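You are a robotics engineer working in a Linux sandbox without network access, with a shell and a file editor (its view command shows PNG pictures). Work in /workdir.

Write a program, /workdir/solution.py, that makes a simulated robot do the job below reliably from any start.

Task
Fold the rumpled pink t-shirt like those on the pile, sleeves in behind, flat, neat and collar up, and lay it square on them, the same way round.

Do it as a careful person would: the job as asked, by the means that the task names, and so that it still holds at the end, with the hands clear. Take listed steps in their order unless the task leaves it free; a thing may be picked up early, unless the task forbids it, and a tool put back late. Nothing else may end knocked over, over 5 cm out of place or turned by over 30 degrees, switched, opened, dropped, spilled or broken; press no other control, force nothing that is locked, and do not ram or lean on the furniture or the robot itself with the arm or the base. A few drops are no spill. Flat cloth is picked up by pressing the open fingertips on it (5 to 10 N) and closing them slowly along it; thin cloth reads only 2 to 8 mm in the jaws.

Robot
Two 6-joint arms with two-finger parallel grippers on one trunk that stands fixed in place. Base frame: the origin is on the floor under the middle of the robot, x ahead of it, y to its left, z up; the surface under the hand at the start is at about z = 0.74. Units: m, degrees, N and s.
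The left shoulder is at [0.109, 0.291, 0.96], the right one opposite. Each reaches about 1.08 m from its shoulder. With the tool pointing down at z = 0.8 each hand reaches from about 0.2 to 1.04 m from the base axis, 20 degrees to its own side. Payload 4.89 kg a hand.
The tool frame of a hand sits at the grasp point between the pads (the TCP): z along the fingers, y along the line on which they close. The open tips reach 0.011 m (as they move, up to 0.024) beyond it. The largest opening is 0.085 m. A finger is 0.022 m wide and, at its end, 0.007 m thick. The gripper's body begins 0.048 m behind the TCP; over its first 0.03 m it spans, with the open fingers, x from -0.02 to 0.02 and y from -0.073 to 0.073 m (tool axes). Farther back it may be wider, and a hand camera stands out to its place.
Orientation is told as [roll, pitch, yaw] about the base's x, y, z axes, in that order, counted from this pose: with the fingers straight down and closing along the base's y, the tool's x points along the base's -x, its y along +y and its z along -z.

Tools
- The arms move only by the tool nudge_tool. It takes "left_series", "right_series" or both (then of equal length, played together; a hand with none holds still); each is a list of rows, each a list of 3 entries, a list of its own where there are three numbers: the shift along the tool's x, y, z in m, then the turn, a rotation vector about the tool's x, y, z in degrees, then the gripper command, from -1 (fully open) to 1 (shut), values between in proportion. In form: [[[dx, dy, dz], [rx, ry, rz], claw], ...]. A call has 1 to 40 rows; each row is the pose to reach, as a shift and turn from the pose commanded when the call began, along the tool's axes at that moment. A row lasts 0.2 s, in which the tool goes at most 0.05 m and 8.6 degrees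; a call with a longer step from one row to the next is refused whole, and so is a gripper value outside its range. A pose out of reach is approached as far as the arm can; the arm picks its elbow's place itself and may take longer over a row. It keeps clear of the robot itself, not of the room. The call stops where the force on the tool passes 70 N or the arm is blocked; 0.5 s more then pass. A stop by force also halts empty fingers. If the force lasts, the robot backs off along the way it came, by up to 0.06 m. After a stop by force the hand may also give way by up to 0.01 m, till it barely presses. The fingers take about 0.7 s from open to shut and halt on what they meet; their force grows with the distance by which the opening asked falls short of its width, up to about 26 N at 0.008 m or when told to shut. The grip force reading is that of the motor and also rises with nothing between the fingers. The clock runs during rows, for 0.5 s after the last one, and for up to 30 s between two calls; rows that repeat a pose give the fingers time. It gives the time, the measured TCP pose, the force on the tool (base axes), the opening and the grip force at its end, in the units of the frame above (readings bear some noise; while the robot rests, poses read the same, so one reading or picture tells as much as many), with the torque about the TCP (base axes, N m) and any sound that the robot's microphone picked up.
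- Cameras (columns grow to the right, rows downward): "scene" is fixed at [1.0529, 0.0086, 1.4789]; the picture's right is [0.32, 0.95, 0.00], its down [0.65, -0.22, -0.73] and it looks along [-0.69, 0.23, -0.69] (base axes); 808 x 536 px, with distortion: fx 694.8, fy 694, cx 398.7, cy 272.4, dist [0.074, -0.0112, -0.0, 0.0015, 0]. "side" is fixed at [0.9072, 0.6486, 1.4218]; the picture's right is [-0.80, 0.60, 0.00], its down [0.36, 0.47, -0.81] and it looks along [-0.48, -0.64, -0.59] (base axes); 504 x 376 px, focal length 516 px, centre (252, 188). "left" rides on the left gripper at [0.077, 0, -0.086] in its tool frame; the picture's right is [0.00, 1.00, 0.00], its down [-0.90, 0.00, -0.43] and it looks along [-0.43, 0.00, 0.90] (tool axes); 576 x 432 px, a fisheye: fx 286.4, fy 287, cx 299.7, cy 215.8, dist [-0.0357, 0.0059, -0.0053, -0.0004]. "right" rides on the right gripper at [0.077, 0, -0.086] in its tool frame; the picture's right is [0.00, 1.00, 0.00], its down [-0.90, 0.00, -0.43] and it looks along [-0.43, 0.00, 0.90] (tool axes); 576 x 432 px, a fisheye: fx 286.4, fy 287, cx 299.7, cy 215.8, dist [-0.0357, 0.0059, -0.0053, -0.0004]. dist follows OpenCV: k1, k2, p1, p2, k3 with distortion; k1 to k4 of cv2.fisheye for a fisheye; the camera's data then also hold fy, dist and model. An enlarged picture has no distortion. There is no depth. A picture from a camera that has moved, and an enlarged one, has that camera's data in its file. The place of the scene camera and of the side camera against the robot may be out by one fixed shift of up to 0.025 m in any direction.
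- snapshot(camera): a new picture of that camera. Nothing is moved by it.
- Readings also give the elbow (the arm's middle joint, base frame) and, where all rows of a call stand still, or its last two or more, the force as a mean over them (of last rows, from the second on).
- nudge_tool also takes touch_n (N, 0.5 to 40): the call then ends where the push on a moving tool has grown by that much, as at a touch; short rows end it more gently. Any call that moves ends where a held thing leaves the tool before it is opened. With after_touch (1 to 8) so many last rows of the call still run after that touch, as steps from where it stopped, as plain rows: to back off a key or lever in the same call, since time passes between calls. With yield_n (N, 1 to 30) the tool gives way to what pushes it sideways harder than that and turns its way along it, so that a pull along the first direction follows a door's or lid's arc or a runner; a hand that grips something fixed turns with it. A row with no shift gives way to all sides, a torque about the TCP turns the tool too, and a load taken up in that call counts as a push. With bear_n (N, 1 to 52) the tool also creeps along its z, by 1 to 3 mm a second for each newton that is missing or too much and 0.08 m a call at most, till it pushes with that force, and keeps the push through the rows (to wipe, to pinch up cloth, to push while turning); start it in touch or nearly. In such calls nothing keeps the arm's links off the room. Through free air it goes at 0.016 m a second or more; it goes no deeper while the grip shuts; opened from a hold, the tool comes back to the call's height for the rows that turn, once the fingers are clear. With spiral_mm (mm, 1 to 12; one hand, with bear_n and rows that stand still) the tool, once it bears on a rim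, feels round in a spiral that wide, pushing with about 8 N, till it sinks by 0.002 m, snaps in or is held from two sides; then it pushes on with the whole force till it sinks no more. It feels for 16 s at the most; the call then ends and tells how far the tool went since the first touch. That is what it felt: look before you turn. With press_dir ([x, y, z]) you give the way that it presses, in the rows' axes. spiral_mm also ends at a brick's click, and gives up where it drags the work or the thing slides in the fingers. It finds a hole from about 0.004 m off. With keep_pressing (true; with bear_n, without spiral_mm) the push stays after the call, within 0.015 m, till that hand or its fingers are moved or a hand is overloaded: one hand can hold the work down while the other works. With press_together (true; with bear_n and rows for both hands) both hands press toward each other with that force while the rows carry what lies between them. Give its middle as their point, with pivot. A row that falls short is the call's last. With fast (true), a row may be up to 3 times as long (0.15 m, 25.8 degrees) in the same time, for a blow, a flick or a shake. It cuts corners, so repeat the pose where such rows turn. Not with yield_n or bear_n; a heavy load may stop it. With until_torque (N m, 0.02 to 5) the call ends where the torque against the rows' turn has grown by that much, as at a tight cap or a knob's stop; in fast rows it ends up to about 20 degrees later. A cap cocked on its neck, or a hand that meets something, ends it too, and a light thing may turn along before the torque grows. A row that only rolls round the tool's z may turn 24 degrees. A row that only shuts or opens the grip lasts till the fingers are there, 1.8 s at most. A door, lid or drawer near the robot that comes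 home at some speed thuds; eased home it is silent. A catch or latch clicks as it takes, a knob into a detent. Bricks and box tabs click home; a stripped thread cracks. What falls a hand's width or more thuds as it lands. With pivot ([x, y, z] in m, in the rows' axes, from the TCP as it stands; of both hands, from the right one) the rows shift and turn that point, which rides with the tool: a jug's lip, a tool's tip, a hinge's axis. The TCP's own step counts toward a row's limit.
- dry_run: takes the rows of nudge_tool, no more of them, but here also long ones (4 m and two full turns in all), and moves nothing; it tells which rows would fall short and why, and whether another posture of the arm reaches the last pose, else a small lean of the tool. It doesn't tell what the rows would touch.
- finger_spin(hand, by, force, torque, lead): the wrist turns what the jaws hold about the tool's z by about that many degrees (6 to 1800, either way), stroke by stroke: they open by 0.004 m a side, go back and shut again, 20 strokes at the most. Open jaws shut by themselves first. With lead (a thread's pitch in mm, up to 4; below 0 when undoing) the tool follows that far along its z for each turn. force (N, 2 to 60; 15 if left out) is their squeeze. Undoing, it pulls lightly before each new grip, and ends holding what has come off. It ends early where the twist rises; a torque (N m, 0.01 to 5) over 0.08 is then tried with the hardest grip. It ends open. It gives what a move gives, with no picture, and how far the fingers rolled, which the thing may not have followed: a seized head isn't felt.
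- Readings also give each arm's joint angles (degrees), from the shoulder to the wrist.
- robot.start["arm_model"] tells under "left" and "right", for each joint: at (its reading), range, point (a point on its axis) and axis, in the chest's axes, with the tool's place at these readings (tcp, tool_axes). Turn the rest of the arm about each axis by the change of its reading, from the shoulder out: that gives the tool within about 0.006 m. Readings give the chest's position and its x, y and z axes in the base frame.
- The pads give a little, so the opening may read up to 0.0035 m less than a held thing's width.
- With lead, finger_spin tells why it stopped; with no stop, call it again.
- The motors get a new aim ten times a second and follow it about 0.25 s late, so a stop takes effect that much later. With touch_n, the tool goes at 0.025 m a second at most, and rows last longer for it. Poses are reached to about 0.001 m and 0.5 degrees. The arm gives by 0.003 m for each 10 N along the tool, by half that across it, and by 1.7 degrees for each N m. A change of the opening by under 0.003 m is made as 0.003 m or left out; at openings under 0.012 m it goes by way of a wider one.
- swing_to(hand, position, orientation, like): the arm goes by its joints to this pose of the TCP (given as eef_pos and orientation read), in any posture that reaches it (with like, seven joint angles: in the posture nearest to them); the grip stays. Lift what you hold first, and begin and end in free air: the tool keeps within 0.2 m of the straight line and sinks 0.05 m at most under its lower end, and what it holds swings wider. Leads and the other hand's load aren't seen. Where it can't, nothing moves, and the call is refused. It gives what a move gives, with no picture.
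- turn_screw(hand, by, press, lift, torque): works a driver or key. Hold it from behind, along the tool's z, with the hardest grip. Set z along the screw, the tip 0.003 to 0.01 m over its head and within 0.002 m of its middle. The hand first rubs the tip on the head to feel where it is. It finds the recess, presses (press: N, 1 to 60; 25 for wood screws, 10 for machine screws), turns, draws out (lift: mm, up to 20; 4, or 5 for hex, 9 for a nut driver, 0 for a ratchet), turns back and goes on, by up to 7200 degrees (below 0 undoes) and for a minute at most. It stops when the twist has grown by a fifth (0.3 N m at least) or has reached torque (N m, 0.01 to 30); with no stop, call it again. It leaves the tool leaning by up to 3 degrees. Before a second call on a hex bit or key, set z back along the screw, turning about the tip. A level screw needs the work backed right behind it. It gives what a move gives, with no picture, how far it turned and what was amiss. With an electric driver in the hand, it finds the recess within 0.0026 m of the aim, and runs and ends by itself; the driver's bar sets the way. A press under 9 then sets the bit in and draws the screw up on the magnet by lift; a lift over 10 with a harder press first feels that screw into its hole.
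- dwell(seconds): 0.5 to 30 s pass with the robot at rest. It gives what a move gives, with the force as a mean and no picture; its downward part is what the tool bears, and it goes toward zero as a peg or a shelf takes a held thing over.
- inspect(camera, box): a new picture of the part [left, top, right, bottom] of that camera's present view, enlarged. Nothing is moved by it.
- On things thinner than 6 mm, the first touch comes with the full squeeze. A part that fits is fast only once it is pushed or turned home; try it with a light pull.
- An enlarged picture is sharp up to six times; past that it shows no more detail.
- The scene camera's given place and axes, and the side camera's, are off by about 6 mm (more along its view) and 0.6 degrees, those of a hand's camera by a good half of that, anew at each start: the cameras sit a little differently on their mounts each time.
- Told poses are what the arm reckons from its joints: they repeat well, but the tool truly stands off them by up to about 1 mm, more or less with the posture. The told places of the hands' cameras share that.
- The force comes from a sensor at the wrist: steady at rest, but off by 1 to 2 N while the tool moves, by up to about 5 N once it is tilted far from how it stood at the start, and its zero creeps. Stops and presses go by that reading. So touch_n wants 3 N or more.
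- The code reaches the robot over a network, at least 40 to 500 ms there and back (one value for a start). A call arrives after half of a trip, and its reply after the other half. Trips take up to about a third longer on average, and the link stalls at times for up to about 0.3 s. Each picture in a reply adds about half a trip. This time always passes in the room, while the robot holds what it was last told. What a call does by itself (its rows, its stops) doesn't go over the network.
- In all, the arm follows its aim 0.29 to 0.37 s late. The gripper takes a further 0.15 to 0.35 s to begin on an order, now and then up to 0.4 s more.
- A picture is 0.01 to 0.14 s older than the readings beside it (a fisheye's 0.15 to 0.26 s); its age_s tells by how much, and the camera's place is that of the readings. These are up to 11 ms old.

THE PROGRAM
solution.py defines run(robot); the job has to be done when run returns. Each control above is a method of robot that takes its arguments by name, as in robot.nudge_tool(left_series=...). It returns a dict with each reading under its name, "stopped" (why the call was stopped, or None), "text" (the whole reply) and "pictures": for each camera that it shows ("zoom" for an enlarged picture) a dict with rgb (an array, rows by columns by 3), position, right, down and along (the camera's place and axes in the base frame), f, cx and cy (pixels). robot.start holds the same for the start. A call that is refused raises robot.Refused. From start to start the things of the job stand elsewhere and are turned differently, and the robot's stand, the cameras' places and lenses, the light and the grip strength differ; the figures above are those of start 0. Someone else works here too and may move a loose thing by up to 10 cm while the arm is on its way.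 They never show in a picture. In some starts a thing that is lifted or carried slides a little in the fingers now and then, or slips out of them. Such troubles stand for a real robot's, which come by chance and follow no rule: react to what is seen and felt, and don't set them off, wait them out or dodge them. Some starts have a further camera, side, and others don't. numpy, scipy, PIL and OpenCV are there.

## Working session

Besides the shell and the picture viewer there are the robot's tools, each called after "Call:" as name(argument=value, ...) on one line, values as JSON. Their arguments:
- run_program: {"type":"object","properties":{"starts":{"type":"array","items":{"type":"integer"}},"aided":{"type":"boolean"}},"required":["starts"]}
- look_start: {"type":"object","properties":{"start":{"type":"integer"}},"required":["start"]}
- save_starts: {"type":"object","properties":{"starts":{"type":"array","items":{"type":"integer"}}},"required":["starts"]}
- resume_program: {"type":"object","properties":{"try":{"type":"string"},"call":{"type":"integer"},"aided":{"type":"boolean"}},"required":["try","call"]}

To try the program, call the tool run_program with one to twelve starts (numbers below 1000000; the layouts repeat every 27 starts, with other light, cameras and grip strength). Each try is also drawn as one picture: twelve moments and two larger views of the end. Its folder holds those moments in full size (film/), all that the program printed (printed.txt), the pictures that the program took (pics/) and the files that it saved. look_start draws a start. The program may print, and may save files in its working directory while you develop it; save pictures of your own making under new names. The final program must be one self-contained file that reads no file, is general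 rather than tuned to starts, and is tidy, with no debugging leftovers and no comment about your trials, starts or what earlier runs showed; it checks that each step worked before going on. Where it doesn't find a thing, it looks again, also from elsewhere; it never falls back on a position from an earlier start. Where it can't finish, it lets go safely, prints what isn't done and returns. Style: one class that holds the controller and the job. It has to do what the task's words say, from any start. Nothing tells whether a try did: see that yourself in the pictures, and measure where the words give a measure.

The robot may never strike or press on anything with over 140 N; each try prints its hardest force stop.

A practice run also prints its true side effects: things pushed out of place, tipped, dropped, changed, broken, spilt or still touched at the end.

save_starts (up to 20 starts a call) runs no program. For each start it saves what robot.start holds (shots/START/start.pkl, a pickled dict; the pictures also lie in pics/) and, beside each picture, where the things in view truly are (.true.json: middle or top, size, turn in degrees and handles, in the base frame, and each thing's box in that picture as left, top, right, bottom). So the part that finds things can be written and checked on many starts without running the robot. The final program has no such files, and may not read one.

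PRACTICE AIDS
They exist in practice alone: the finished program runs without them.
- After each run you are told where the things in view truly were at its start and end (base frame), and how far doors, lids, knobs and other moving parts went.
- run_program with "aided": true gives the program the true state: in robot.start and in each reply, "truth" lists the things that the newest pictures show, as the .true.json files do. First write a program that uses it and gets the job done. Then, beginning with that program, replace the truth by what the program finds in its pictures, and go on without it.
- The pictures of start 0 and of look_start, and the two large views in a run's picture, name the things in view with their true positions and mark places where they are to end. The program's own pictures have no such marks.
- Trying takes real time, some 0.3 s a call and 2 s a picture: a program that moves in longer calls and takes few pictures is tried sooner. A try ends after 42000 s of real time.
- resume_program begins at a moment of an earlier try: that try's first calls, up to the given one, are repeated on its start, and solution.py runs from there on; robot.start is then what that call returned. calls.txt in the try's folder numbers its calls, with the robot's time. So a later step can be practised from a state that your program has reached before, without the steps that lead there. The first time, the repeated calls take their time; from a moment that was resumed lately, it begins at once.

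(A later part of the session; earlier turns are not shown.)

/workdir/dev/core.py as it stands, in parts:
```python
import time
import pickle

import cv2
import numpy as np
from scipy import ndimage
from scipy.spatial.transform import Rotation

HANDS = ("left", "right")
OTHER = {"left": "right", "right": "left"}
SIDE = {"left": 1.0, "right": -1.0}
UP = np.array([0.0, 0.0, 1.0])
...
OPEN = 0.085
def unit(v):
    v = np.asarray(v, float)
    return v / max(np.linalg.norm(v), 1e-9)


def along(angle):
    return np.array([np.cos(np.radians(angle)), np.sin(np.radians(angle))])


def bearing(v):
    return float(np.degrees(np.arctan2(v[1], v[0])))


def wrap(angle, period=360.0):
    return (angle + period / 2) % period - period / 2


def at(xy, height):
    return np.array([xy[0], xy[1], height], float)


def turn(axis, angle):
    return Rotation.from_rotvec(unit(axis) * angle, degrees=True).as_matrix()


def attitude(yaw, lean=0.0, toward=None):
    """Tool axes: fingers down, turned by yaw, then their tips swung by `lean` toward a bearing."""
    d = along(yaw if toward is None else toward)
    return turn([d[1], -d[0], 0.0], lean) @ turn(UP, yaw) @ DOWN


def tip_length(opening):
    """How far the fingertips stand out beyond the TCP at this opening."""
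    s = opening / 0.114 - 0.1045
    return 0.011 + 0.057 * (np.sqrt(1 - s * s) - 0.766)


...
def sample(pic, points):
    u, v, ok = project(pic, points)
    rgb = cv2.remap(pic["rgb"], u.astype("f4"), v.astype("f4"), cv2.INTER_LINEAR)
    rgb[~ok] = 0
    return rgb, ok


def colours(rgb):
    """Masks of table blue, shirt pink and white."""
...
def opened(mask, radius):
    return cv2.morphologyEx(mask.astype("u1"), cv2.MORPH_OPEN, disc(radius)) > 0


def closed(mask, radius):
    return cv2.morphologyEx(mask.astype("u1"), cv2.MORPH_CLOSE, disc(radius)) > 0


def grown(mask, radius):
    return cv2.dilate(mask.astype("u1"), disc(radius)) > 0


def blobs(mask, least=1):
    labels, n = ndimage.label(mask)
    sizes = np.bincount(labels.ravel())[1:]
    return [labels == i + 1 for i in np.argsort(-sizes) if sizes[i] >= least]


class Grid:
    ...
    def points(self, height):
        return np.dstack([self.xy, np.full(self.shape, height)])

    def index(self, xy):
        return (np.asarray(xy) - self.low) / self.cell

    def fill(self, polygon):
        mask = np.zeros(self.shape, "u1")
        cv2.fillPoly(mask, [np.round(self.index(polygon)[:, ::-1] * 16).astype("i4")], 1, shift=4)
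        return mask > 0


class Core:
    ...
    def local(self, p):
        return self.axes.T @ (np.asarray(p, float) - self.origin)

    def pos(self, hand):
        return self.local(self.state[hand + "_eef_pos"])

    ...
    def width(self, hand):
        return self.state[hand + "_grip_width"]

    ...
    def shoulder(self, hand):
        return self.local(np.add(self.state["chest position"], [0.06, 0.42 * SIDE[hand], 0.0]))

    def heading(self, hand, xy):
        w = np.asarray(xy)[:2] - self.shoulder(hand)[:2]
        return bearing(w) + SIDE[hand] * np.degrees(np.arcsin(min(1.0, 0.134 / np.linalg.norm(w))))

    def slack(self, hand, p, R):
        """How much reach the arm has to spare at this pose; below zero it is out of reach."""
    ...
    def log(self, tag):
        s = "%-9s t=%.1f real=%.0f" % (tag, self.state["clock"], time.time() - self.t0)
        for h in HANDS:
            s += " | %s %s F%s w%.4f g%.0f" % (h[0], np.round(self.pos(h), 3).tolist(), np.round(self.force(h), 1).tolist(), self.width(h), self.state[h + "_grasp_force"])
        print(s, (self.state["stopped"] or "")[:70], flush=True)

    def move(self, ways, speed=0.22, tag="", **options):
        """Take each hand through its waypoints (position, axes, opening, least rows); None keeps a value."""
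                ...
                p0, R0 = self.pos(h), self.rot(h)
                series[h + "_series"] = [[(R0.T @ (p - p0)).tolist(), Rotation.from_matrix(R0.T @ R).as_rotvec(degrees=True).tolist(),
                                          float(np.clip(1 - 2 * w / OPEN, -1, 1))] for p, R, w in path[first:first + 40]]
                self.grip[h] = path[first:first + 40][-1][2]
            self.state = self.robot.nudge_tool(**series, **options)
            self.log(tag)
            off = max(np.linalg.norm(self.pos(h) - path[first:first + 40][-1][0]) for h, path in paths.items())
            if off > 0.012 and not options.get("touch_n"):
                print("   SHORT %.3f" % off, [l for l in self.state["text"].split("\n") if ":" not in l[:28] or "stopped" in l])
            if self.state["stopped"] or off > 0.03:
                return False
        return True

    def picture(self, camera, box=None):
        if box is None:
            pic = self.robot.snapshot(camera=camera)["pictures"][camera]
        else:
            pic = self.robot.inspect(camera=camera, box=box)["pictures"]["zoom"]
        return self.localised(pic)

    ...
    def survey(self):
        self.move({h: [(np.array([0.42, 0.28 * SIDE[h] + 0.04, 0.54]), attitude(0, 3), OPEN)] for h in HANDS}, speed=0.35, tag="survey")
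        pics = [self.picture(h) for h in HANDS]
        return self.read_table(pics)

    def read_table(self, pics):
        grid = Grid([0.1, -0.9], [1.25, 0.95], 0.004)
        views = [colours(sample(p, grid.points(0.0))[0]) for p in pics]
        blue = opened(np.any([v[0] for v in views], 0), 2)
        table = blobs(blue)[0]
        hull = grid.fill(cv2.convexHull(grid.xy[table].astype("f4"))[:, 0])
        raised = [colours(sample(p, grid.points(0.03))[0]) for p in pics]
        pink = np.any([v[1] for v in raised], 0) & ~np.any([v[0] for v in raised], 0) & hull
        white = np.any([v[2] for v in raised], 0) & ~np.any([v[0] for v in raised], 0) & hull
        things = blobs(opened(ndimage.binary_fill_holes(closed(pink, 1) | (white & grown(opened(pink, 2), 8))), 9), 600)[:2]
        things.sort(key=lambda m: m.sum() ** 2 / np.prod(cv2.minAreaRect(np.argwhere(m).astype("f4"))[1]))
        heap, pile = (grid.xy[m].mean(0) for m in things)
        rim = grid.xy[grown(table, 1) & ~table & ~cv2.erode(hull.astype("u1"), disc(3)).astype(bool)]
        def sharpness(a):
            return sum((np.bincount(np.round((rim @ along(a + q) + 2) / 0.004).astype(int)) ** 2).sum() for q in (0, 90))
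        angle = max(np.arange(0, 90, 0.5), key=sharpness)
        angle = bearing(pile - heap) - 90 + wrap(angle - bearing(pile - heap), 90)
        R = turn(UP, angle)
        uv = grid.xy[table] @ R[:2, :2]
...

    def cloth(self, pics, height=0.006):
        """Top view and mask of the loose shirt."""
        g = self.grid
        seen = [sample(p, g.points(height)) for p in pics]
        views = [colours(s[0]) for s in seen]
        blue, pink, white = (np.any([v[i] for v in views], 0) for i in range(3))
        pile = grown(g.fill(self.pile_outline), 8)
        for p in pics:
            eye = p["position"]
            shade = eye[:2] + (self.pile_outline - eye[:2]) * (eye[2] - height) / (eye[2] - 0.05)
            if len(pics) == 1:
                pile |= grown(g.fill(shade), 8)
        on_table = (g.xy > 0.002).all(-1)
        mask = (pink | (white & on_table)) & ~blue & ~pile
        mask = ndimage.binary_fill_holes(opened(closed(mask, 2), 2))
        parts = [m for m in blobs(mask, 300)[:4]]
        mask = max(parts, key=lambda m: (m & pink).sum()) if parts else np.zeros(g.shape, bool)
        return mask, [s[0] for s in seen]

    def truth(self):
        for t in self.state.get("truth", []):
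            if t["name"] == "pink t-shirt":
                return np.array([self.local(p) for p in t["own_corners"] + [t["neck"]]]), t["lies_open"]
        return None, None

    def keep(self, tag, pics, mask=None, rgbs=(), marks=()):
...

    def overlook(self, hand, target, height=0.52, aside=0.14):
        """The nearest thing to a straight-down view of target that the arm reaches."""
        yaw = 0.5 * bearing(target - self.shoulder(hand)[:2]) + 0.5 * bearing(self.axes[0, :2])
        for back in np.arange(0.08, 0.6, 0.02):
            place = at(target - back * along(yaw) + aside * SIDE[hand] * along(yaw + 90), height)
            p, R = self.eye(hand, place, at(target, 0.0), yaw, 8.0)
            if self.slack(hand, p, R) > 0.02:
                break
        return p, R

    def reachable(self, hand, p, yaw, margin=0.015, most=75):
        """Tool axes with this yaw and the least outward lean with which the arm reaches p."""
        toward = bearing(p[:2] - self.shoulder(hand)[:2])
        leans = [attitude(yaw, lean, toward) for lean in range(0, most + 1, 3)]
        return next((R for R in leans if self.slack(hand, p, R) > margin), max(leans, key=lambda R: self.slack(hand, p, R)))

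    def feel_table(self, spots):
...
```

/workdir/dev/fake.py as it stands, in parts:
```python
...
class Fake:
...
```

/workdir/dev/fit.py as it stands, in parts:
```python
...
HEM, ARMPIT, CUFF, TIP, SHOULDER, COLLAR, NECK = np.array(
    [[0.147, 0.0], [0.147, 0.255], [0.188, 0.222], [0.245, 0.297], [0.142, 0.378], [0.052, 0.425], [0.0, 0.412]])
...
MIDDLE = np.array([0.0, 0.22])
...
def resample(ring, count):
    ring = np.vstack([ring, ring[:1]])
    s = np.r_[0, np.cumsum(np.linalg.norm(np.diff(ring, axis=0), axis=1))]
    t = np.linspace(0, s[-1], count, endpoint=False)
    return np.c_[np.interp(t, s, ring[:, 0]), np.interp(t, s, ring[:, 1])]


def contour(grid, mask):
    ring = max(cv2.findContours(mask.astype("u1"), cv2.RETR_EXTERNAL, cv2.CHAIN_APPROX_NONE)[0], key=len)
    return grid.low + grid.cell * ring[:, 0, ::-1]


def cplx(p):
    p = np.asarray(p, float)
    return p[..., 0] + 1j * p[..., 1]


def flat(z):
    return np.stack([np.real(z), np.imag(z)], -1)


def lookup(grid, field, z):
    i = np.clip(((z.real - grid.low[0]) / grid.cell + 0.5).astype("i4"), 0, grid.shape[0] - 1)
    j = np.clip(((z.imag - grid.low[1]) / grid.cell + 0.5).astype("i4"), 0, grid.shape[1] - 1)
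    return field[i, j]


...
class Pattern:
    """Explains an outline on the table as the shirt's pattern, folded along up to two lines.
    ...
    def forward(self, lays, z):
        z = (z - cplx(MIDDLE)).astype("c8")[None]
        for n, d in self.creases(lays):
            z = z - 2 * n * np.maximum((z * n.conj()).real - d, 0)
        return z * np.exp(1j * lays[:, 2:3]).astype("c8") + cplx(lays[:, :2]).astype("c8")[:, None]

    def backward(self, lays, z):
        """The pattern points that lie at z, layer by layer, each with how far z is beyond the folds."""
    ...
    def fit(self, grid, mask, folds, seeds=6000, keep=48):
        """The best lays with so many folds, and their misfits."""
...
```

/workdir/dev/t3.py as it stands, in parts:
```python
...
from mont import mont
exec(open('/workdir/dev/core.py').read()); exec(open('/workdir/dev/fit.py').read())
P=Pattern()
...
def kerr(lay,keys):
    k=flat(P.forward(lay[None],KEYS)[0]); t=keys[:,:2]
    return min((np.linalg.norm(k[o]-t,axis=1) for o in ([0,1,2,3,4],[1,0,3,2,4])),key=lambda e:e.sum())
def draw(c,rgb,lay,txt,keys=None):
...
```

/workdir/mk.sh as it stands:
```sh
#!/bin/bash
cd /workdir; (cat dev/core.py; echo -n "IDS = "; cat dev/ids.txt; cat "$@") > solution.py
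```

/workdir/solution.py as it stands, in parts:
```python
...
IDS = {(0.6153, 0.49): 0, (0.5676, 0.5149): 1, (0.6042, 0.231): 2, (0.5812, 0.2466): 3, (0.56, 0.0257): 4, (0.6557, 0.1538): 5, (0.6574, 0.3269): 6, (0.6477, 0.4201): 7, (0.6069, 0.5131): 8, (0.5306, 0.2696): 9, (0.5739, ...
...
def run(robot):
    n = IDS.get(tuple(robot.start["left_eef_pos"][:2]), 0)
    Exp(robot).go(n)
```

View /workdir/pics/a.png

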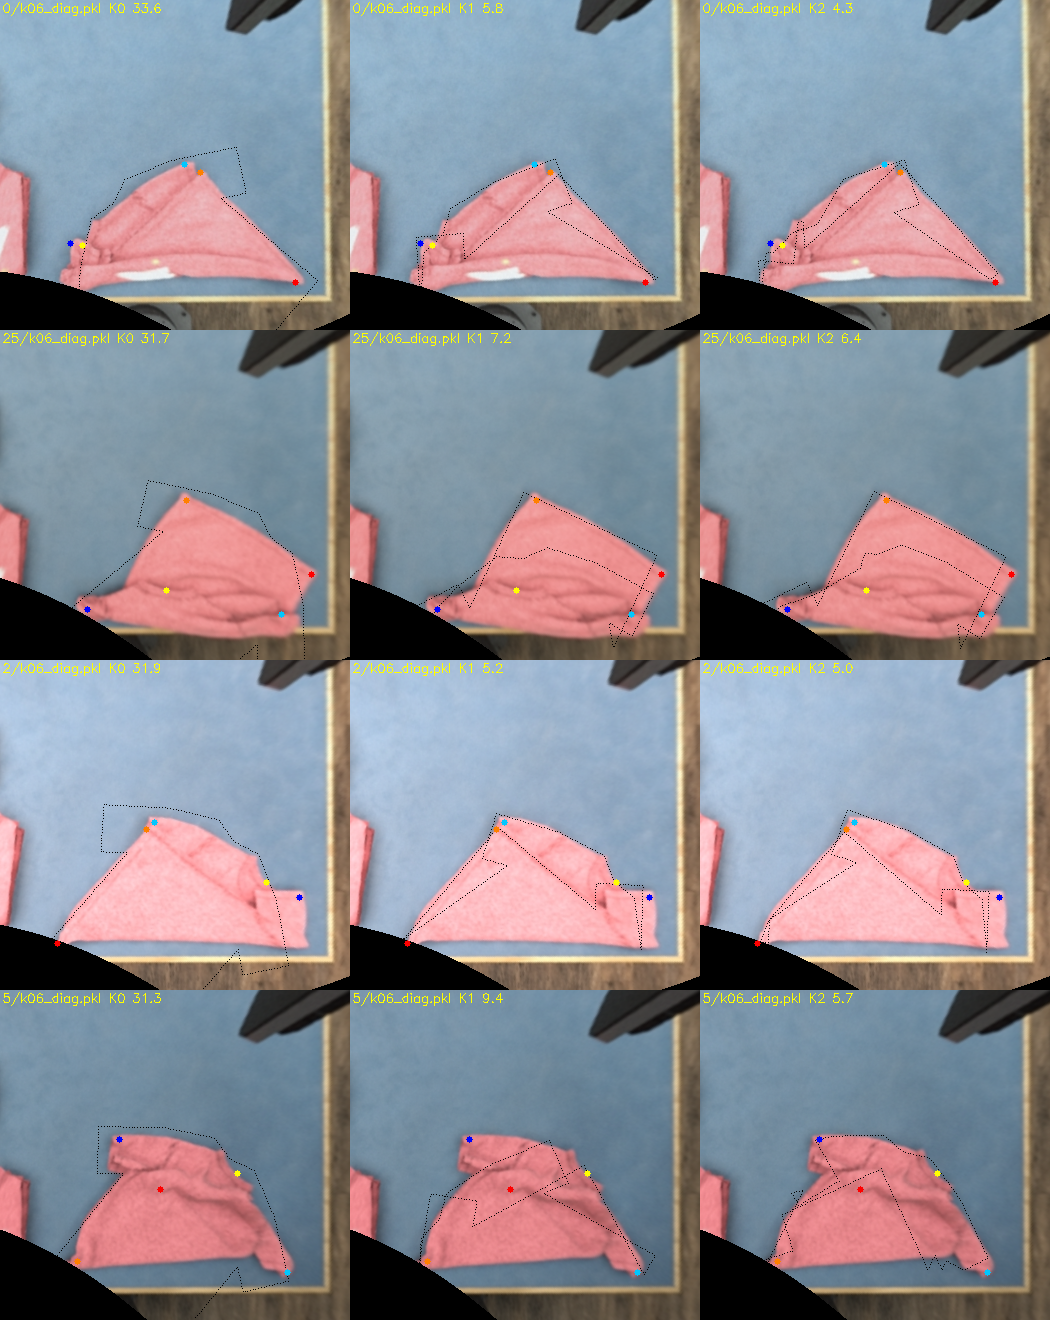

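```bash
cd /workdir; python3 - <<'E'
s=open('dev/core.py').read()
s=s.replace('import pickle\n','import pickle\n\n\ndef note(*a, **k):\n    with open("log.txt", "a") as f:\n        print(*a, file=f)\n\n',1)
s=s.replace('print(s,','note(s,').replace('print("','note("')
s=s.replace("""[l for l in self.state["text"].split("\\n") if ":" not in l[:28] or "stopped" in l]""","""[l for l in self.state["text"].split("\\n") if (":" not in l[:28] or "stopped" in l) and "joints allow" not in l]""")
a=s.index("        things = blobs(opened(ndimage"); b=s.index("        things.sort")
s=s[:a]+"""        fabric = opened(ndimage.binary_fill_holes(closed(pink, 1) | (white & grown(opened(pink, 2), 8))), 3)
        for radius in range(8, 20):
            cores = blobs(opened(fabric, radius), 600)[:2]
            if len(cores) == 2:
                break
        gaps = [ndimage.distance_transform_edt(~m) for m in cores]
        things = [fabric & (gaps[i] < np.minimum(gaps[1 - i], 0.45 * radius)) for i in (0, 1)]
"""+s[b:]
a=s.index("    def cloth("); b=s.index("    def truth(")
s=s[:a]+'''    def cloth(self, pics, height=0.004):
        """Top view and mask of the loose shirt."""
        g = self.grid
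        seen = [sample(p, g.points(height)) for p in pics]
        views = [colours(s[0]) for s in seen]
        blue, pink, white = (np.any([v[i] for v in views], 0) for i in range(3))
        on_table = (g.xy > 0.002).all(-1)
        fabric = ndimage.binary_fill_holes(opened(closed((pink | (white & on_table)) & ~blue, 2), 2))
        pile = g.fill(self.pile_outline)
        for p in pics:
            eye = p["position"]
            pile |= g.fill(eye[:2] + (self.pile_outline - eye[:2]) * (eye[2] - height) / (eye[2] - 0.05)) & (g.xy[..., 1] > self.pile_outline[:, 1].min())
        self.fabric = fabric
        parts = blobs(opened(fabric & ~grown(pile, 5), 3), 300)[:4]
        mask = max(parts, key=lambda m: (m & pink).sum()) if parts else np.zeros(g.shape, bool)
        mask = grown(mask, 3) & fabric
        self.white = mask & np.any([v[2] for v in views], 0) & ~pink
        return mask, [s[0] for s in seen]

'''+s[b:]
a=s.index("    def overlook("); b=s.index("    def reachable(")
s=s[:a]+'''    def overlook(self, hand, target, height=0.55, aside=0.2):
        """The nearest thing to a straight-down view of target that the arm reaches."""
        yaw = 0.5 * bearing(self.axes[0, :2]) - 8 * SIDE[hand]
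        for back in np.arange(0.04, 0.6, 0.02):
            place = at(target - back * along(yaw) + aside * SIDE[hand] * along(yaw + 90), height)
            p, R = self.eye(hand, place, at(target, 0.0), yaw, 10.0)
            if self.slack(hand, p, R) > 0.015:
                break
        return p, R

'''+s[b:]
open('dev/core.py','w').write(s)
s=open('dev/t3.py').read()
s=s.replace("([0,1,2,3,4],[1,0,3,2,4])","([0,1,3,2,4],[1,0,2,3,4])")
open('dev/t3.py','w').write(s)
E
cat > dev/e3.py <<'E'


def cross(a, b):
    return a[0] * b[1] - a[1] * b[0]


class Exp(Core):
    # ---- grasping
    def stance(self, hand, xy, closing, play=45, prefer=None, splay=0.0):
        """(yaw, lean) for a pinch at xy with both fingertips on the table, or None."""
        home = self.heading(hand, xy) if prefer is None else prefer
        best = None
        for off in np.arange(-play, play + 1, 7.5):
            for flip in (-180, 0, 180):
                yaw = home + wrap(closing + off - 90 - home, 180) + flip
                for lean in sorted(np.arange(-35, 36, 2.5), key=lambda l: abs(l - splay)):
                    cost = abs(off) + 0.7 * abs(lean - splay) + 0.25 * abs(yaw - home)
                    if best and cost >= best[0]:
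                        break
                    if self.slack(hand, at(xy, 0.02), attitude(yaw, lean)) > 0.004:
                        best = (cost, yaw, lean)
                        break
        return best

    def touch_height(self, hand, R, opening):
        """TCP height at which the lower fingertip meets the table."""
        return self.level[hand] - tip_length(opening) * R[2, 2] + 0.011 * abs(R[2, 0]) + (opening / 2 + 0.007) * abs(R[2, 1])

    def tip_pose(self, hand, xy, R, opening, clear):
        """TCP position that has the middle of the fingertips over xy, `clear` above the table."""
        return at(xy - tip_length(opening) * R[:2, 2], self.touch_height(hand, R, opening) + clear)

    def pinch(self, grips, opening=0.045, layers=1, above=0.06, tag="pinch"):
        """grips: hand -> (xy, tool axes)"""
        ways = {}
        for h, (xy, R) in grips.items():
            clear = 0.0012 * (layers - 1)
            low = self.tip_pose(h, xy, R, opening, clear)
            shut = at(low, self.touch_height(h, R, 0.015) + clear)
            jog = 0.0012 * unit(at(R[:2, 0], 0))
            start = self.pos(h)
            way = [(start + UP * max(0, 0.1 - start[2]), None, None)] if min(self.pos(k)[2] for k in grips) < 0.09 else []
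            ways[h] = way + [(low + above * UP, R, opening), (low + 0.012 * UP, None, None, 2), (low + 0.002 * UP,), (low,), (low + jog,),
                       (low, None, 0.65 * opening), ((low + shut) / 2 + jog, None, 0.3 * opening), (shut, None, 0.0), (shut + jog,), (shut,)]
            self.yaw[h] = bearing(np.cross(R[:, 1], UP))
        ok = self.move(ways, speed=0.45, tag=tag)
        return ok and all(self.holds(h) for h in grips)

    def holds(self, hand):
        return self.width(hand) > 0.0008

    def let_go(self, sweeps, opening=0.03, tag="let go"):
        ways = {}
        for h, d in sweeps.items():
            p = self.pos(h)
            jog = at(0.0012 * unit(d), 0)
            ways[h] = [(p + jog, None, opening), (p + 2 * jog,), (p + 3 * jog,), (p + at(d, 0.006), None, None, 2), (p + at(1.3 * d, 0.07),)]
        self.move(ways, speed=0.4, tag=tag)

    def carry_pose(self, hand, p, lean=0.0, toward=0.0):
        base = attitude(self.yaw[hand], lean, toward)
        out = bearing(p[:2] - self.shoulder(hand)[:2])
        d = along(out)
        options = [turn([d[1], -d[0], 0], extra) @ base for extra in range(0, 76, 3)]
        options = [R for R in options if R[2, 2] < -0.15]
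        R = next((R for R in options if self.slack(hand, p, R) > 0.008), max(options, key=lambda R: self.slack(hand, p, R)))
        if self.slack(hand, p, R) < 0:
            note("   UNREACHABLE", hand, np.round(p, 3), self.slack(hand, p, R))
        return p, R

    def low_pose(self, hand, xy, clear, lean=0.0, toward=0.0):
        R = self.carry_pose(hand, at(xy, 0.025 + clear), lean, toward)[1]
        return self.tip_pose(hand, xy, R, 0.006, clear), R

    # ---- looking
    def look(self, tag):
        C = np.array([self.near + 0.21, self.mid])
        self.move({h: [(self.pos(h) + 0.08 * UP if self.pos(h)[2] < 0.07 else None, None, OPEN), self.overlook(h, C)] for h in HANDS}, speed=0.6, tag="look")
        pics = [self.picture(h) for h in HANDS]
        mask, rgbs = self.cloth(pics)
        self.keep(tag, pics, mask, rgbs)
        self.rgbs = rgbs
        return mask

    def rim_at(self, mask, xy, radius=0.025):
        """The outline point nearest to xy, and the outward direction there."""
        ring = contour(self.grid, mask)
        p = ring[np.argmin(np.linalg.norm(ring - xy, axis=1))]
        pts = self.grid.xy[mask]
        return p, unit(p - pts[np.linalg.norm(pts - p, axis=1) < radius].mean(0))

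    # ---- spreading
    def string_out(self, hand):
        other = OTHER[hand]
        C, way = self.centre, np.array([0.0, SIDE[hand]])
        p0, q0 = self.pos(hand), self.pos(other)
        self.yaw[hand] += np.clip(wrap(self.heading(hand, C) - self.yaw[hand]), -60, 60)
        top, end = at(C - 0.10 * way, 0.54), at(C + 0.20 * way, 0.14)
        view = self.overlook(other, C - 0.06 * way, 0.40, 0.12)
        wait = (at(C - 0.36 * way - [0.02, 0], 0.33), view[1])
        self.move({hand: [(p0 + 0.002 * UP,), (p0 + 0.02 * UP, None, None, 2), (p0 + 0.15 * UP,), self.carry_pose(hand, top), (top + 0.002 * UP, None, None, 2),
                          self.carry_pose(hand, top - 0.07 * UP), self.carry_pose(hand, (top + end) / 2 - 0.035 * UP) + (None, 3), self.carry_pose(hand, end) + (None, 3)],
                   other: [(q0 + 0.002 * UP, None, OPEN), (q0 + 0.01 * UP,), (q0 + 0.06 * UP,) if q0[2] < 0.3 else (), wait, (), (), (), view]}, speed=0.45, tag="string")
        if not self.holds(hand):
            return None
        pic = self.picture(other)
        mask, rgbs = self.cloth([pic], 0.008)
        pts = self.grid.xy[mask]
        d = np.linalg.norm(pts - end[:2], axis=1) * ((pts - end[:2]) @ way < -0.03)
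        tip = pts[np.argmax(d)]
        out = unit(tip - pts[np.linalg.norm(pts - tip, axis=1) < 0.06].mean(0))
        self.keep("tip", [pic], mask, rgbs, [tip, tip - 0.025 * out])
        note("length", d.max())
        return tip, out, d.max()

    def funnel(self, mask):
        pts = self.grid.xy[mask]
        ring = contour(self.grid, mask)
        c = pts.mean(0)
        for tip in ring[np.argsort(-np.linalg.norm(ring - c, axis=1))][::5]:
            out = unit(tip - c)
            xy = tip - 0.03 * out
            options = [(s[0] - 100 * self.slack(h, at(xy, 0.02), attitude(self.heading(h, xy))), h, s) for h in HANDS if (s := self.stance(h, xy, bearing(out) + 90))]
            if options and xy.min() > 0.02:
                break
        _, hand, s = min(options)
        if not self.pinch({hand: (xy, attitude(*s[1:]))}, 0.05, layers=4, above=0.1):
            return False
        for k in range(2):
            found = self.string_out(hand)
            if not found:
                return False
            tip, out, length = found
            other, xy = OTHER[hand], tip - 0.025 * out
            s = self.stance(other, xy, bearing(out) + 90)
            if not s or length < 0.16 or not self.pinch({other: (xy, attitude(*s[1:]))}, 0.05, layers=2):
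                return False
            hand = other
        for h in HANDS:
            self.yaw[h] += np.clip(wrap(self.heading(h, self.centre) - self.yaw[h]), -30, 30)
        return self.spread(0.37, 0.30, -1, self.near + 0.05, reach=0.11)

    def spread(self, gap, drop, way, finish, reach=0.045, lean=25):
        """Both hands hold the shirt: raise it, pull it taut and lay it by drawing along the table."""
        def spot(h, u):
            return np.array([u, self.mid + SIDE[h] * gap / 2])
        start = finish - way * (drop + 0.04)
        while min(self.slack(h, *self.carry_pose(h, at(spot(h, start), drop + 0.04))) for h in HANDS) < 0.01:
            start -= 0.01
        while way > 0 and min(self.slack(h, at(spot(h, finish), 0.03), attitude(self.yaw[h], 40, bearing(spot(h, finish) - self.shoulder(h)[:2]))) for h in HANDS) < 0.005:
            finish -= 0.01
        hold = np.clip(start, self.near + 0.08, self.near + 0.3)
        self.move({h: [(self.pos(h) + 0.1 * UP,), self.carry_pose(h, at(spot(h, hold), drop + 0.13))] for h in HANDS}, speed=0.35, tag="raise")
        if not all(map(self.holds, HANDS)):
            return False
        self.move({h: [(self.pos(h) + [0, SIDE[h] * reach, 0],)] for h in HANDS}, speed=0.05, touch_n=3, tag="taut")
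        gap = self.pos("left")[1] - self.pos("right")[1] - 0.012
        note("gap", gap)
        toward = 0 if way < 0 else 180
        self.move({h: [self.carry_pose(h, at(spot(h, start), drop + 0.06)),
                       self.carry_pose(h, at(spot(h, start + way * 0.04), drop - 0.01)) + (None, 2),
                       self.carry_pose(h, at(spot(h, finish - way * 0.05), 0.05), lean, toward) + (None, 8),
                       self.low_pose(h, spot(h, finish), 0.004, lean, toward) + (None, 2)] for h in HANDS}, speed=0.3, tag="lay")
        self.let_go({h: np.array([0.025 * way, 0.0]) for h in HANDS})
        return True

    def read(self, mask):
        fits = [self.pattern.fit(self.grid, mask, k, seeds=n) for k, n in enumerate((600, 6000, 14000))]
        scores = [c[0] + 0.0016 * k for k, (l, c) in enumerate(fits)]
        k = int(np.argmin(scores))
        lay = fits[k][0][0]
        note("fits", [round(float(c[0]) * 1000, 1) for l, c in fits], "k", k, np.round(lay, 3).tolist(), "area %.3f white %.4f" % (mask.sum() * 4e-6, self.white.sum() * 4e-6))
        return lay, fits[k][1][0], fits[0][0][0], fits[0][1][0]

    def handles(self, mask, lay, line, ideal):
        """For both halves of the shirt, the best place to take it on this line of the pattern."""
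        P = self.pattern
        found = []
        for side in (1, -1):
            q = np.linspace(line[0], line[1], 16) * [side, 1]
            inward = unit(np.array([line[1][1] - line[0][1], line[0][0] - line[1][0]]))
            inward = inward * np.sign(inward @ (MIDDLE - line[0])) * [side, 1]
            z = P.forward(lay[None], cplx(q))[0]
            best = None
            for i in range(len(q)):
                edge, out = self.rim_at(mask, flat(z[i]))
                off = np.linalg.norm(edge - flat(z[i]))
                probe = cplx(edge - 0.012 * out) + np.array([0, 0.015, -0.015, 0.015j, -0.015j])
                apart = 0.0
                for layer, beyond in P.backward(lay[None], probe):
                    there = (lookup(P.grid, P.off_cloth, layer) < 0.004) & (beyond < 0.004)
                    apart = max(apart, np.max(np.abs(layer - cplx(q[i])) * there))
                cost = abs(abs(q[i][0]) - ideal) + 3 * max(0, off - 0.012) + 3 * max(0, apart - 0.06) + (1 if (edge - 0.015 * out).min() < 0.0 else 0)
                if best is None or cost < best[0]:
                    step = flat(P.forward(lay[None], cplx([q[i] + 0.01 * inward, q[i] + 0.01 * inward - [0.02 * side, 0]]))[0])
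                    best = (cost, q[i], edge, out, bearing(step[1] - step[0]))
            found.append(best)
        return found

    def relay(self, mask, lay, face_up, end):
        plans = []
        for name, line, ideal, bias in (("top", (COLLAR, TIP), self.ideal, 0.0), ("hem", ([0.03, 0.0], HEM), HEM[0], 0.03)):
            pair = sorted(self.handles(mask, lay, np.array(line), ideal), key=lambda f: -f[2][1])
            grips, cost = {}, sum(f[0] for f in pair) + (0 if name == end else 0.08)
            for h, (c, q, edge, out, inner) in zip(HANDS, pair):
                corner = name == "hem" and abs(q[0]) > HEM[0] - 0.02
                xy = edge - (0.012 if corner else 0.004) * out
                s = self.stance(h, xy, bearing(out), 90, prefer=self.heading(h, xy) - 45 * SIDE[h])
                if s:
                    if abs(wrap(s[1] + 90 - bearing(out), 180)) > 40:
                        xy = edge - 0.016 * out
                    grips[h] = (xy, attitude(*s[1:]))
                cost += 0.001 * s[0] if s else 1
            cost += 1 if np.linalg.norm(pair[0][2] - pair[1][2]) < 0.15 else 0
            cost += 0.3 if pair[0][2][1] - pair[1][2][1] < 0.06 else 0
            plans.append((cost, name, pair, grips))
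        cost, name, pair, grips = min(plans, key=lambda p: p[0])
        note("plans", [(p[1], round(p[0], 3), [np.round(f[1], 3).tolist() for f in p[2]]) for p in plans])
        if cost > 0.9:
            return None
        im = self.rgbs[0].copy()
        for p in flat(self.pattern.forward(lay[None], cplx(resample(self.pattern.ring, 300)))[0]):
            im[tuple(np.clip(np.round(self.grid.index(p)).astype(int), 0, np.array(self.grid.shape) - 1))] = 0
        for xy, R in grips.values():
            cv2.line(im, *[tuple(int(c) for c in self.grid.index(xy + s * 0.022 * R[:2, 1])[::-1]) for s in (-1, 1)], (255, 255, 0), 2)
        cv2.imwrite("k%02d_zplan.jpg" % (self.saved - 1), im[::-1, ::-1, ::-1])
        if not self.pinch(grips):
            return False
        for h, f in zip(HANDS, pair):
            twist = wrap(-90 * SIDE[h] - f[4])
            home = self.heading(h, self.centre)
            self.yaw[h] = home + np.clip(wrap(self.yaw[h] - home) + twist, -140, 140)
        far = (pair[0][2][0] + pair[1][2][0]) / 2 > self.grid.xy[mask][:, 0].mean()
        way = -1 if face_up is None or face_up == far else 1
        y = (pair[0][1][1] + pair[1][1][1]) / 2
        drop = y - 0.02 if name == "top" else COLLAR[1] - 0.02
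        lead = COLLAR[1] - drop
        finish = self.near + lead if way < 0 else self.near + drop
        gap = np.linalg.norm(pair[0][1] - pair[1][1]) - 0.07
        note("relay", name, "far", far, "way", way, "gap", gap)
        return self.spread(gap, drop, way, finish)

    # ---- folding
    def frame(self, lay):
        ex, ey = along(np.degrees(lay[2])), along(np.degrees(lay[2]) + 90)
        o = lay[:2] - MIDDLE[1] * ey
        return o, np.array([ex, ey])

    def flap_way(self, h, start, goal, inward, peak, clear, lean=25):
        toward = bearing(-inward)
        way = []
        for s, z, l in ((0.08, 0.45, 0), (0.3, 0.88, 0.2), (0.55, 0.95, 0.5), (0.82, 0.55, 0.9)):
            way.append(self.carry_pose(h, at(start + s * (goal - start), 0.024 + clear + z * peak), l * lean, toward) + (None, 2 if peak > 0.06 else 1))
        return way + [self.low_pose(h, goal, clear, lean, toward) + (None, 2)]

    def side_grips(self, mask, o, E, side):
        q = (contour(self.grid, mask) - o) @ E.T * [side, 1]
        corner = q[np.argmax(q @ [1, -1])]
        level = corner[1] + 0.02
        edge = q[abs(q[:, 1] - level) < 0.004][:, 0].max()
        upper = q[(q[:, 1] > 0.19) & (q[:, 0] > 0.1)]
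        d = unit(TIP - SHOULDER)
        end = upper[upper @ d > (upper @ d).max() - 0.025].mean(0)
        if end[0] < 0.17:
            d = np.array([1.0, 0.0])
            end = np.array([upper[abs(upper[:, 1] - 0.3) < 0.004][:, 0].max(), 0.3])
        note("side", side, "corner", np.round(corner, 3), "edge %.3f" % edge, "cuff", np.round(end, 3))
        return np.array([edge, level]), end, d

    def fold_sides(self, mask, lay):
        o, E = self.frame(lay)
        f = 0.088
        def world(q, side):
            return o + (q * [side, 1]) @ E
        jobs = []
        for side in (1, -1):
            hem, cuff, d = self.side_grips(mask, o, E, side)
            inward = -side * E[0]
            own = "left" if inward[1] < 0 else "right"
            op = 0.035
            held = hem - [0.02, 0]
            jobs.append(dict(kind="hem", own=own, inward=inward, xy=world(held + [op / 2, 0], side), closing=bearing(inward),
                             goal=world(np.array([2 * f - held[0] + 0.004, held[1] - 0.004]), side), peak=0.8 * (held[0] - f)))
            held = cuff - 0.025 * d
            jobs.append(dict(kind="cuff", own=own, inward=inward, xy=world(held + op / 2 * d, side), closing=bearing((d * [side, 1]) @ E),
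                             goal=world(np.array([2 * f - held[0] + 0.006, held[1]]), side), peak=0.75 * (held[0] - f)))
        if self.paired:
            for a, b in (jobs[:2], jobs[2:]):
                nearer, farther = sorted((a, b), key=lambda j: j["xy"][0])
                who = {a["own"]: farther, OTHER[a["own"]]: nearer}
                grips = {}
                for h, j in who.items():
                    if j is nearer and j["kind"] == "cuff":
                        xy = j["xy"] + 0.012 * j["inward"]
                        grips[h] = (xy, attitude(bearing(-j["inward"]) * 0.8, 25))
                    else:
                        grips[h] = (j["xy"], attitude(*self.stance(h, j["xy"], j["closing"])[1:]))
                self.pinch(grips, op)
                for h, j in who.items():
                    if j["kind"] == "cuff" and j is farther:
                        self.yaw[h] += 2 * wrap(bearing(j["inward"]) - j["closing"], 180)
                self.move({h: self.flap_way(h, j["xy"], j["goal"], j["inward"], j["peak"], 0.006) for h, j in who.items()}, speed=0.25, tag="side")
                self.let_go({h: 0.02 * j["inward"] for h, j in who.items()}, 0.025)
                self.look("side")
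        else:
            for kind in ("cuff", "hem"):
                who = {j["own"]: j for j in jobs if j["kind"] == kind}
                self.pinch({h: (j["xy"], attitude(*self.stance(h, j["xy"], j["closing"])[1:])) for h, j in who.items()}, op)
                for h, j in who.items():
                    if kind == "cuff":
                        self.yaw[h] += 2 * wrap(bearing(j["inward"]) - j["closing"], 180)
                    self.move({h: self.flap_way(h, j["xy"], j["goal"], j["inward"], j["peak"], 0.006, 15)}, speed=0.25, tag="side")
                    self.let_go({h: 0.015 * j["inward"]}, 0.025)
                    if h == list(who)[0]:
                        self.move({h: [self.carry_pose(h, self.pos(h) + at(-0.25 * j["inward"] - [0.03, 0], 0.05))]}, speed=0.6, tag="aside")
                self.look("side")
        return o, E

    def fold_half(self, mask, o, E):
        collar_near = E[1][0] < 0
        ahead = -E[1] if collar_near else E[1]
        left = np.array([-ahead[1], ahead[0]])
        ring = contour(self.grid, mask)
        a, b = (ring - o) @ ahead, (ring - o) @ left
        centre = (b.max() + b.min()) / 2 if not collar_near else 0.0
        first, last = a.min(), a.max()
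        note("strip length %.3f width %.3f collar near %s" % (last - first, b.max() - b.min(), collar_near))
        top = 0.222
        crease = first + top if collar_near else last - top
        pull = max(0.0, (o + crease * ahead)[0] - (self.near + 0.06)) if self.near < 0.1 else 0.0
        op = 0.045
        grips, ways, goals = {}, {}, {}
        for h in HANDS:
            lane = centre + SIDE[h] * 0.068
            edge = a[abs(b - lane) < 0.006].min()
            held = edge + 0.03
            xy = o + (held - op / 2) * ahead + lane * left
            yaw = bearing(ahead) - 90 * SIDE[h]
            grips[h] = (xy, attitude(yaw, 12))
            goals[h] = (xy, o + (2 * crease - held - 0.008 - pull) * ahead + lane * left, crease - held)
        self.pinch(grips, op, layers=2)
        for h, (xy, goal, radius) in goals.items():
            splay = bearing(-SIDE[h] * left)
            def pose(p, lean):
                d = 12 * along(splay) - lean * ahead
                return self.carry_pose(h, p, np.linalg.norm(d), bearing(d))
            xy = xy - pull * ahead
            way = [pose(at(xy + 0.02 * ahead, 0.06), 0) + (None, 2 + int(pull / 0.04))]
            for s, z, l in ((0.25, 0.72, 0), (0.5, 0.9, 0), (0.75, 0.65, 8), (0.92, 0.25, 15)):
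                way.append(pose(at(xy + s * (goal - xy), 0.03 + z * radius), l) + (None, 2))
            R = pose(at(goal, 0.035), 15)[1]
            ways[h] = way + [(self.tip_pose(h, goal, R, 0.008, 0.012), R, None, 2)]
        self.move(ways, speed=0.25, tag="half")
        self.let_go({h: 0.02 * ahead for h in HANDS})
        return ahead, collar_near

    def find_pile(self):
        target = self.pile_outline.mean(0)
        pose = self.overlook("left", target, 0.40, -0.03)
        self.move({"left": [pose + (OPEN,)]}, speed=0.5, tag="pile")
        pic = self.picture("left")
        g = Grid(target - 0.25, target + 0.25, 0.002)
        rgb = sample(pic, g.points(0.038))[0]
        blue, pink, white = colours(rgb)
        m = ndimage.binary_fill_holes(opened(pink | white, 4))
        m = min(blobs(opened(m, 12), 5000), key=lambda m: np.linalg.norm(g.xy[m].mean(0) - target))
        (cx, cy), (w, l), ang = cv2.minAreaRect(g.xy[m].astype("f4"))
        ang = wrap(ang + (90 if l > w else 0), 180)
        self.keep("pile", [pic])
        note("pile", cx, cy, w, l, ang)
        return np.array([cx, cy]), along(ang)

    def transfer(self, mask, ahead, face_up):
        h = "left"
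        pts = self.grid.xy[mask]
        rect = cv2.minAreaRect(pts.astype("f4"))
        ahead = along(bearing(ahead) + wrap(rect[2] - bearing(ahead), 90))
        left = np.array([-ahead[1], ahead[0]])
        a, b = pts @ ahead, pts @ left
        mid = (np.percentile(b, 3) + np.percentile(b, 97)) / 2
        lane = abs(b - mid) < 0.012
        note("packet %.3f x %.3f" % (np.ptp(a), np.ptp(b)))
        centre, axis = self.find_pile()
        self.move({"right": [(np.array([self.near + 0.1, 0.0, 0.4]),)]}, speed=0.6)
        op, depth = 0.06, 0.04
        if self.by_collar:
            held = a[lane].max() - depth
            out, hang = ahead, held - a.min()
        else:
            held = a[lane].min() + depth
            out, hang = -ahead, a.max() - held
        xy = held * ahead + mid * left + op / 2 * out
        yaw = bearing(ahead) + (90 if not face_up else -90)
        R = attitude(yaw, self.scoop, bearing(-out))
        self.pinch({h: (xy, R)}, op, layers=2)
        self.yaw[h] = yaw
        way = 1 if self.by_collar else -1
        top = 0.045
        free_end = centre - way * 0.1145 * axis
        finish = free_end + way * hang * axis
        start = free_end - way * 0.015 * axis
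        toward = bearing(-way * axis)
        up = [self.carry_pose(h, at(xy - 0.1 * out, top + hang + 0.06)) + (None, 5)]
        self.yaw[h] = bearing(axis) - 90
        self.move({h: up + [self.carry_pose(h, at(start, top + hang + 0.05), 10, toward) + (None, 10)]}, speed=0.3, tag="carry")
        self.keep("carry", [self.picture(c) for c in ("scene", "side", "right")])
        self.move({h: [self.carry_pose(h, at(start + way * 0.03 * axis, top + hang), 15, toward) + (None, 2),
                       self.carry_pose(h, at(finish - way * 0.03 * axis, top + 0.06), 25, toward) + (None, 6),
                       self.low_pose(h, finish, top + 0.006, 25, toward) + (None, 2)]}, speed=0.25, tag="place")
        self.let_go({h: 0.02 * way * axis}, 0.04)
        self.move({h: [(self.pos(h) + 0.2 * UP,)]}, speed=0.5)
        self.find_pile()

    def drop(self):
        holding = [h for h in HANDS if self.grip[h] < 0.02]
        if holding:
            self.move({h: [(None, None, OPEN)] for h in holding}, tag="drop")

    def go(self, n, v):
        self.paired, self.by_collar, self.scoop = v % 2, (v // 2) % 2, (10, 25, 18)[v % 3]
        self.ideal = (0.14, 0.17, 0.155)[v % 3]
        note("variant", v, "paired", self.paired, "collar", self.by_collar, "scoop", self.scoop, "ideal", self.ideal)
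        self.pattern, self.yaw = Pattern(), {}
        self.survey()
        robot = self.local([0, 0, 0])[:2]
        fwd = self.axes[0, :2]
        self.near = 0.03
        self.mid = float(np.clip((robot + 0.85 * fwd)[1], 0.245, max(0.245, self.span - 0.26)))
        while (np.array([self.near, self.mid]) - robot) @ fwd < 0.40:
            self.near += 0.01
        self.centre = np.array([self.near + 0.18, self.mid])
        note("near", self.near, "mid", self.mid)
        pics = []
        for yaw, back, z in ((-45, 0.05, 0.36), (0, 0.2, 0.32), (45, 0.08, 0.42)):
            self.move({h: [self.carry_pose(h, at(self.centre + [-back, 0.2 * SIDE[h]], z)) for self.yaw[h] in [yaw + bearing(fwd)]] for h in HANDS}, speed=0.5, tag="calib")
            self.keep("calib", [self.picture(h) for h in HANDS])
        for h in HANDS:
            ok = [p for p in self.bare if p[1] < self.span - 0.04 and p[0] > self.near and self.slack(h, at(p, 0.02), attitude(self.heading(h, p))) > 0.02]
            self.feel_table({h: min(ok, key=lambda p: np.linalg.norm(p - self.centre - [0, 0.15 * SIDE[h]]))})
        relays = 0
        for k in range(7):
            mask = self.look("state")
            lay, misfit, flat_lay, flat_misfit = self.read(mask)
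            area = mask.sum() * 4e-6
            face_up = self.white.sum() * 4e-6 > 0.002 if area > 0.105 else None
            if flat_misfit < (0.0075 if relays < 3 else 0.011) and face_up is False:
                break
            done = None
            if misfit < 0.009 and area > 0.06:
                relays += 1
                done = self.relay(mask, lay, face_up, "top")
            if done is None:
                done = self.funnel(mask)
            if not done:
                note("FAILED")
                self.drop()
        else:
            return
        o, E = self.fold_sides(mask, flat_lay)
        mask = self.cloth([self.picture(h) for h in HANDS])[0]
        ahead, face_up = self.fold_half(mask, o, E)
        mask = self.look("packet")
        self.transfer(mask, ahead, face_up)


BATCH = [0, 1, 2, 3, 4, 6, 9, 13, 14, 16, 22, 25]


def run(robot):
    n = IDS.get(tuple(robot.start["left_eef_pos"][:2]), 0)
    Exp(robot).go(n, BATCH.index(n) if n in BATCH else 0)
E
./mk.sh dev/fit.py dev/e3.py
cat > dev/fake2.py <<'E'
"""Feeds drawn shirt states through the steps on the kinematic stand-in."""
import sys,os,importlib.util,numpy as np,pickle
sys.path.insert(0,'/workdir/dev')
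from fake import Fake
sp=importlib.util.spec_from_file_location('sol','/workdir/solution.py'); m=importlib.util.module_from_spec(sp); sp.loader.exec_module(m)
os.makedirs('/tmp/fake',exist_ok=True); os.chdir('/tmp/fake')
for n in map(int,sys.argv[1:]):
  for flip in (0,1):
    open('log.txt','a').write('=== %d %d\n'%(n,flip))
    e=m.Exp(Fake(n)); real=e.cloth; cnt=[0]
    def read_table(pics,e=e):
        for k in (n,0):
            try: return m.Core.read_table(e,pics)
            except Exception as x: print('rt',x); raise
    def cloth(pics,height=0.004,e=e):
        mask,rgbs=real(pics,height); g=e.grid
        def shirt(ring,sg): return g.fill(np.array([e.near+0.2125,e.mid])+sg*(ring-[0,0.2125])[:,::-1])
        if len(pics)==1: return shirt(np.array([[-.12,.18],[.12,.18],[.12,.26],[-.12,.26]]),1),rgbs
        cnt[0]+=1; sg=1 if flip else -1
        e.white=np.zeros(g.shape,bool)
        if cnt[0]==1: return shirt(np.array([[-.08,.1],[.08,.1],[.08,.26],[-.08,.26]]),1),rgbs
        if cnt[0]==2:
            mask=shirt(e.pattern.ring,-sg); e.white=mask; return mask,rgbs
        if cnt[0]==3: return shirt(e.pattern.ring,sg),rgbs
        if cnt[0]<=6: return shirt(np.array([[-.09,0],[.09,0],[.09,.42],[-.09,.42]]),1),rgbs
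        return shirt(np.array([[-.09,0.05],[.09,0.05],[.09,.28],[-.09,.28]]),1),rgbs
    e.cloth=cloth
    e.find_pile=lambda e=e:(e.pile,np.array([1.,0]))
    e.go(n,n+flip)
E
rm -f /tmp/fake/log.txt; time python3 dev/fake2.py 1 14 4 16; grep -E "===|UNREACH|FAIL|plans|relay|place" /tmp/fake/log.txt | cut -c1-150 | uniq | head -70
```

```text
=== 1 0
plans [('top', np.float64(0.008), [[-0.168, 0.348], [0.168, 0.348]]), ('hem', np.float64(0.119), [[-0.147, 0.0], [0.147, 0.0]])]
relay top far True way -1 gap 0.2656
plans [('top', np.float64(0.04), [[0.168, 0.348], [-0.168, 0.348]]), ('hem', np.float64(0.097), [[0.147, 0.0], [-0.147, 0.0]])]
relay top far False way -1 gap 0.2656
plans [('top', np.float64(0.177), [[0.091, 0.399], [-0.116, 0.382]]), ('hem', np.float64(0.18), [[0.1, 0.0], [-0.124, 0.0]])]
relay top far False way -1 gap 0.13763592067740968
plans [('top', np.float64(0.177), [[0.091, 0.399], [-0.116, 0.382]]), ('hem', np.float64(0.18), [[0.1, 0.0], [-0.124, 0.0]])]
relay top far False way -1 gap 0.13763592067740968
plans [('top', np.float64(0.177), [[0.091, 0.399], [-0.116, 0.382]]), ('hem', np.float64(0.18), [[0.1, 0.0], [-0.124, 0.0]])]
relay top far False way -1 gap 0.13763592067740968
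=== 1 1
plans [('top', np.float64(0.035), [[0.155, 0.357], [-0.155, 0.357]]), ('hem', np.float64(0.097), [[0.147, 0.0], [-0.147, 0.0]])]
relay top far False way 1 gap 0.23986666666666667
plans [('top', np.float64(0.004), [[-0.155, 0.357], [0.155, 0.357]]), ('hem', np.float64(0.119), [[-0.147, 0.0], [0.147, 0.0]])]
relay top far True way 1 gap 0.23986666666666667
plans [('top', np.float64(0.147), [[0.091, 0.399], [-0.116, 0.382]]), ('hem', np.float64(0.18), [[0.1, 0.0], [-0.124, 0.0]])]
relay top far False way -1 gap 0.13763592067740968
plans [('top', np.float64(0.147), [[0.091, 0.399], [-0.116, 0.382]]), ('hem', np.float64(0.18), [[0.1, 0.0], [-0.124, 0.0]])]
relay top far False way -1 gap 0.13763592067740968
plans [('top', np.float64(0.147), [[0.091, 0.399], [-0.116, 0.382]]), ('hem', np.float64(0.18), [[0.1, 0.0], [-0.124, 0.0]])]
relay top far False way -1 gap 0.13763592067740968
=== 14 0
plans [('top', np.float64(0.022), [[-0.155, 0.357], [0.155, 0.357]]), ('hem', np.float64(0.12), [[-0.147, 0.0], [0.147, 0.0]])]
relay top far True way -1 gap 0.23986666666666667
   UNREACHABLE left [0.495 0.396 0.377] -0.00054118126024294
   UNREACHABLE right [0.495 0.156 0.377] -0.00048518245246464975
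plans [('top', np.float64(0.036), [[0.155, 0.357], [-0.155, 0.357]]), ('hem', np.float64(0.133), [[0.147, 0.0], [-0.147, 0.0]])]
relay top far False way -1 gap 0.23986666666666667
   UNREACHABLE left [0.495 0.396 0.377] -0.00054118126024294
   UNREACHABLE right [0.495 0.156 0.377] -0.00048518245246464975
plans [('top', np.float64(0.146), [[0.091, 0.399], [-0.116, 0.382]]), ('hem', np.float64(2.15), [[0.1, 0.0], [-0.124, 0.0]])]
relay top far False way -1 gap 0.13763592067740968
   UNREACHABLE left [0.495 0.345 0.411] -0.021713885663996235
   UNREACHABLE right [0.495 0.207 0.411] -0.021649724167322804
   UNREACHABLE left [0.485 0.345 0.411] -0.01230032384665769
   UNREACHABLE right [0.485 0.207 0.411] -0.012235607762707379
   UNREACHABLE left [0.475 0.345 0.411] -0.0028976363869155364
   UNREACHABLE right [0.475 0.207 0.411] -0.0028323567757109203
plans [('top', np.float64(0.146), [[0.091, 0.399], [-0.116, 0.382]]), ('hem', np.float64(2.15), [[0.1, 0.0], [-0.124, 0.0]])]
relay top far False way -1 gap 0.13763592067740968
   UNREACHABLE left [0.495 0.345 0.411] -0.021713885663996235
   UNREACHABLE right [0.495 0.207 0.411] -0.021649724167322804
   UNREACHABLE left [0.485 0.345 0.411] -0.01230032384665769
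   UNREACHABLE right [0.485 0.207 0.411] -0.012235607762707379
   UNREACHABLE left [0.475 0.345 0.411] -0.0028976363869155364
   UNREACHABLE right [0.475 0.207 0.411] -0.0028323567757109203
plans [('top', np.float64(0.146), [[0.091, 0.399], [-0.116, 0.382]]), ('hem', np.float64(2.15), [[0.1, 0.0], [-0.124, 0.0]])]
relay top far False way -1 gap 0.13763592067740968
   UNREACHABLE left [0.495 0.345 0.411] -0.021713885663996235
   UNREACHABLE right [0.495 0.207 0.411] -0.021649724167322804
   UNREACHABLE left [0.485 0.345 0.411] -0.01230032384665769
   UNREACHABLE right [0.485 0.207 0.411] -0.012235607762707379
   UNREACHABLE left [0.475 0.345 0.411] -0.0028976363869155364
   UNREACHABLE right [0.475 0.207 0.411] -0.0028323567757109203
=== 14 1
plans [('top', np.float64(0.038), [[0.142, 0.365], [-0.142, 0.365]]), ('hem', np.float64(0.133), [[0.147, 0.0], [-0.147, 0.0]])]
relay top far False way 1 gap 0.21413333333333334
plans [('top', np.float64(0.033), [[-0.142, 0.365], [0.142, 0.365]]), ('hem', np.float64(0.12), [[-0.147, 0.0], [0.147, 0.0]])]
relay top far True way 1 gap 0.21413333333333334
plans [('top', np.float64(0.116), [[0.091, 0.399], [-0.116, 0.382]]), ('hem', np.float64(2.15), [[0.1, 0.0], [-0.124, 0.0]])]
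relay top far False way -1 gap 0.13763592067740968
   UNREACHABLE left [0.495 0.345 0.411] -0.021713885663996235
   UNREACHABLE right [0.495 0.207 0.411] -0.021649724167322804
   UNREACHABLE left [0.485 0.345 0.411] -0.01230032384665769
   UNREACHABLE right [0.485 0.207 0.411] -0.012235607762707379
   UNREACHABLE left [0.475 0.345 0.411] -0.0028976363869155364
   UNREACHABLE right [0.475 0.207 0.411] -0.0028323567757109203
plans [('top', np.float64(0.116), [[0.091, 0.399], [-0.116, 0.382]]), ('hem', np.float64(2.15), [[0.1, 0.0], [-0.124, 0.0]])]
relay top far False way -1 gap 0.13763592067740968
real	2m16.071s
user	2m21.344s
sys	0m4.696s
```

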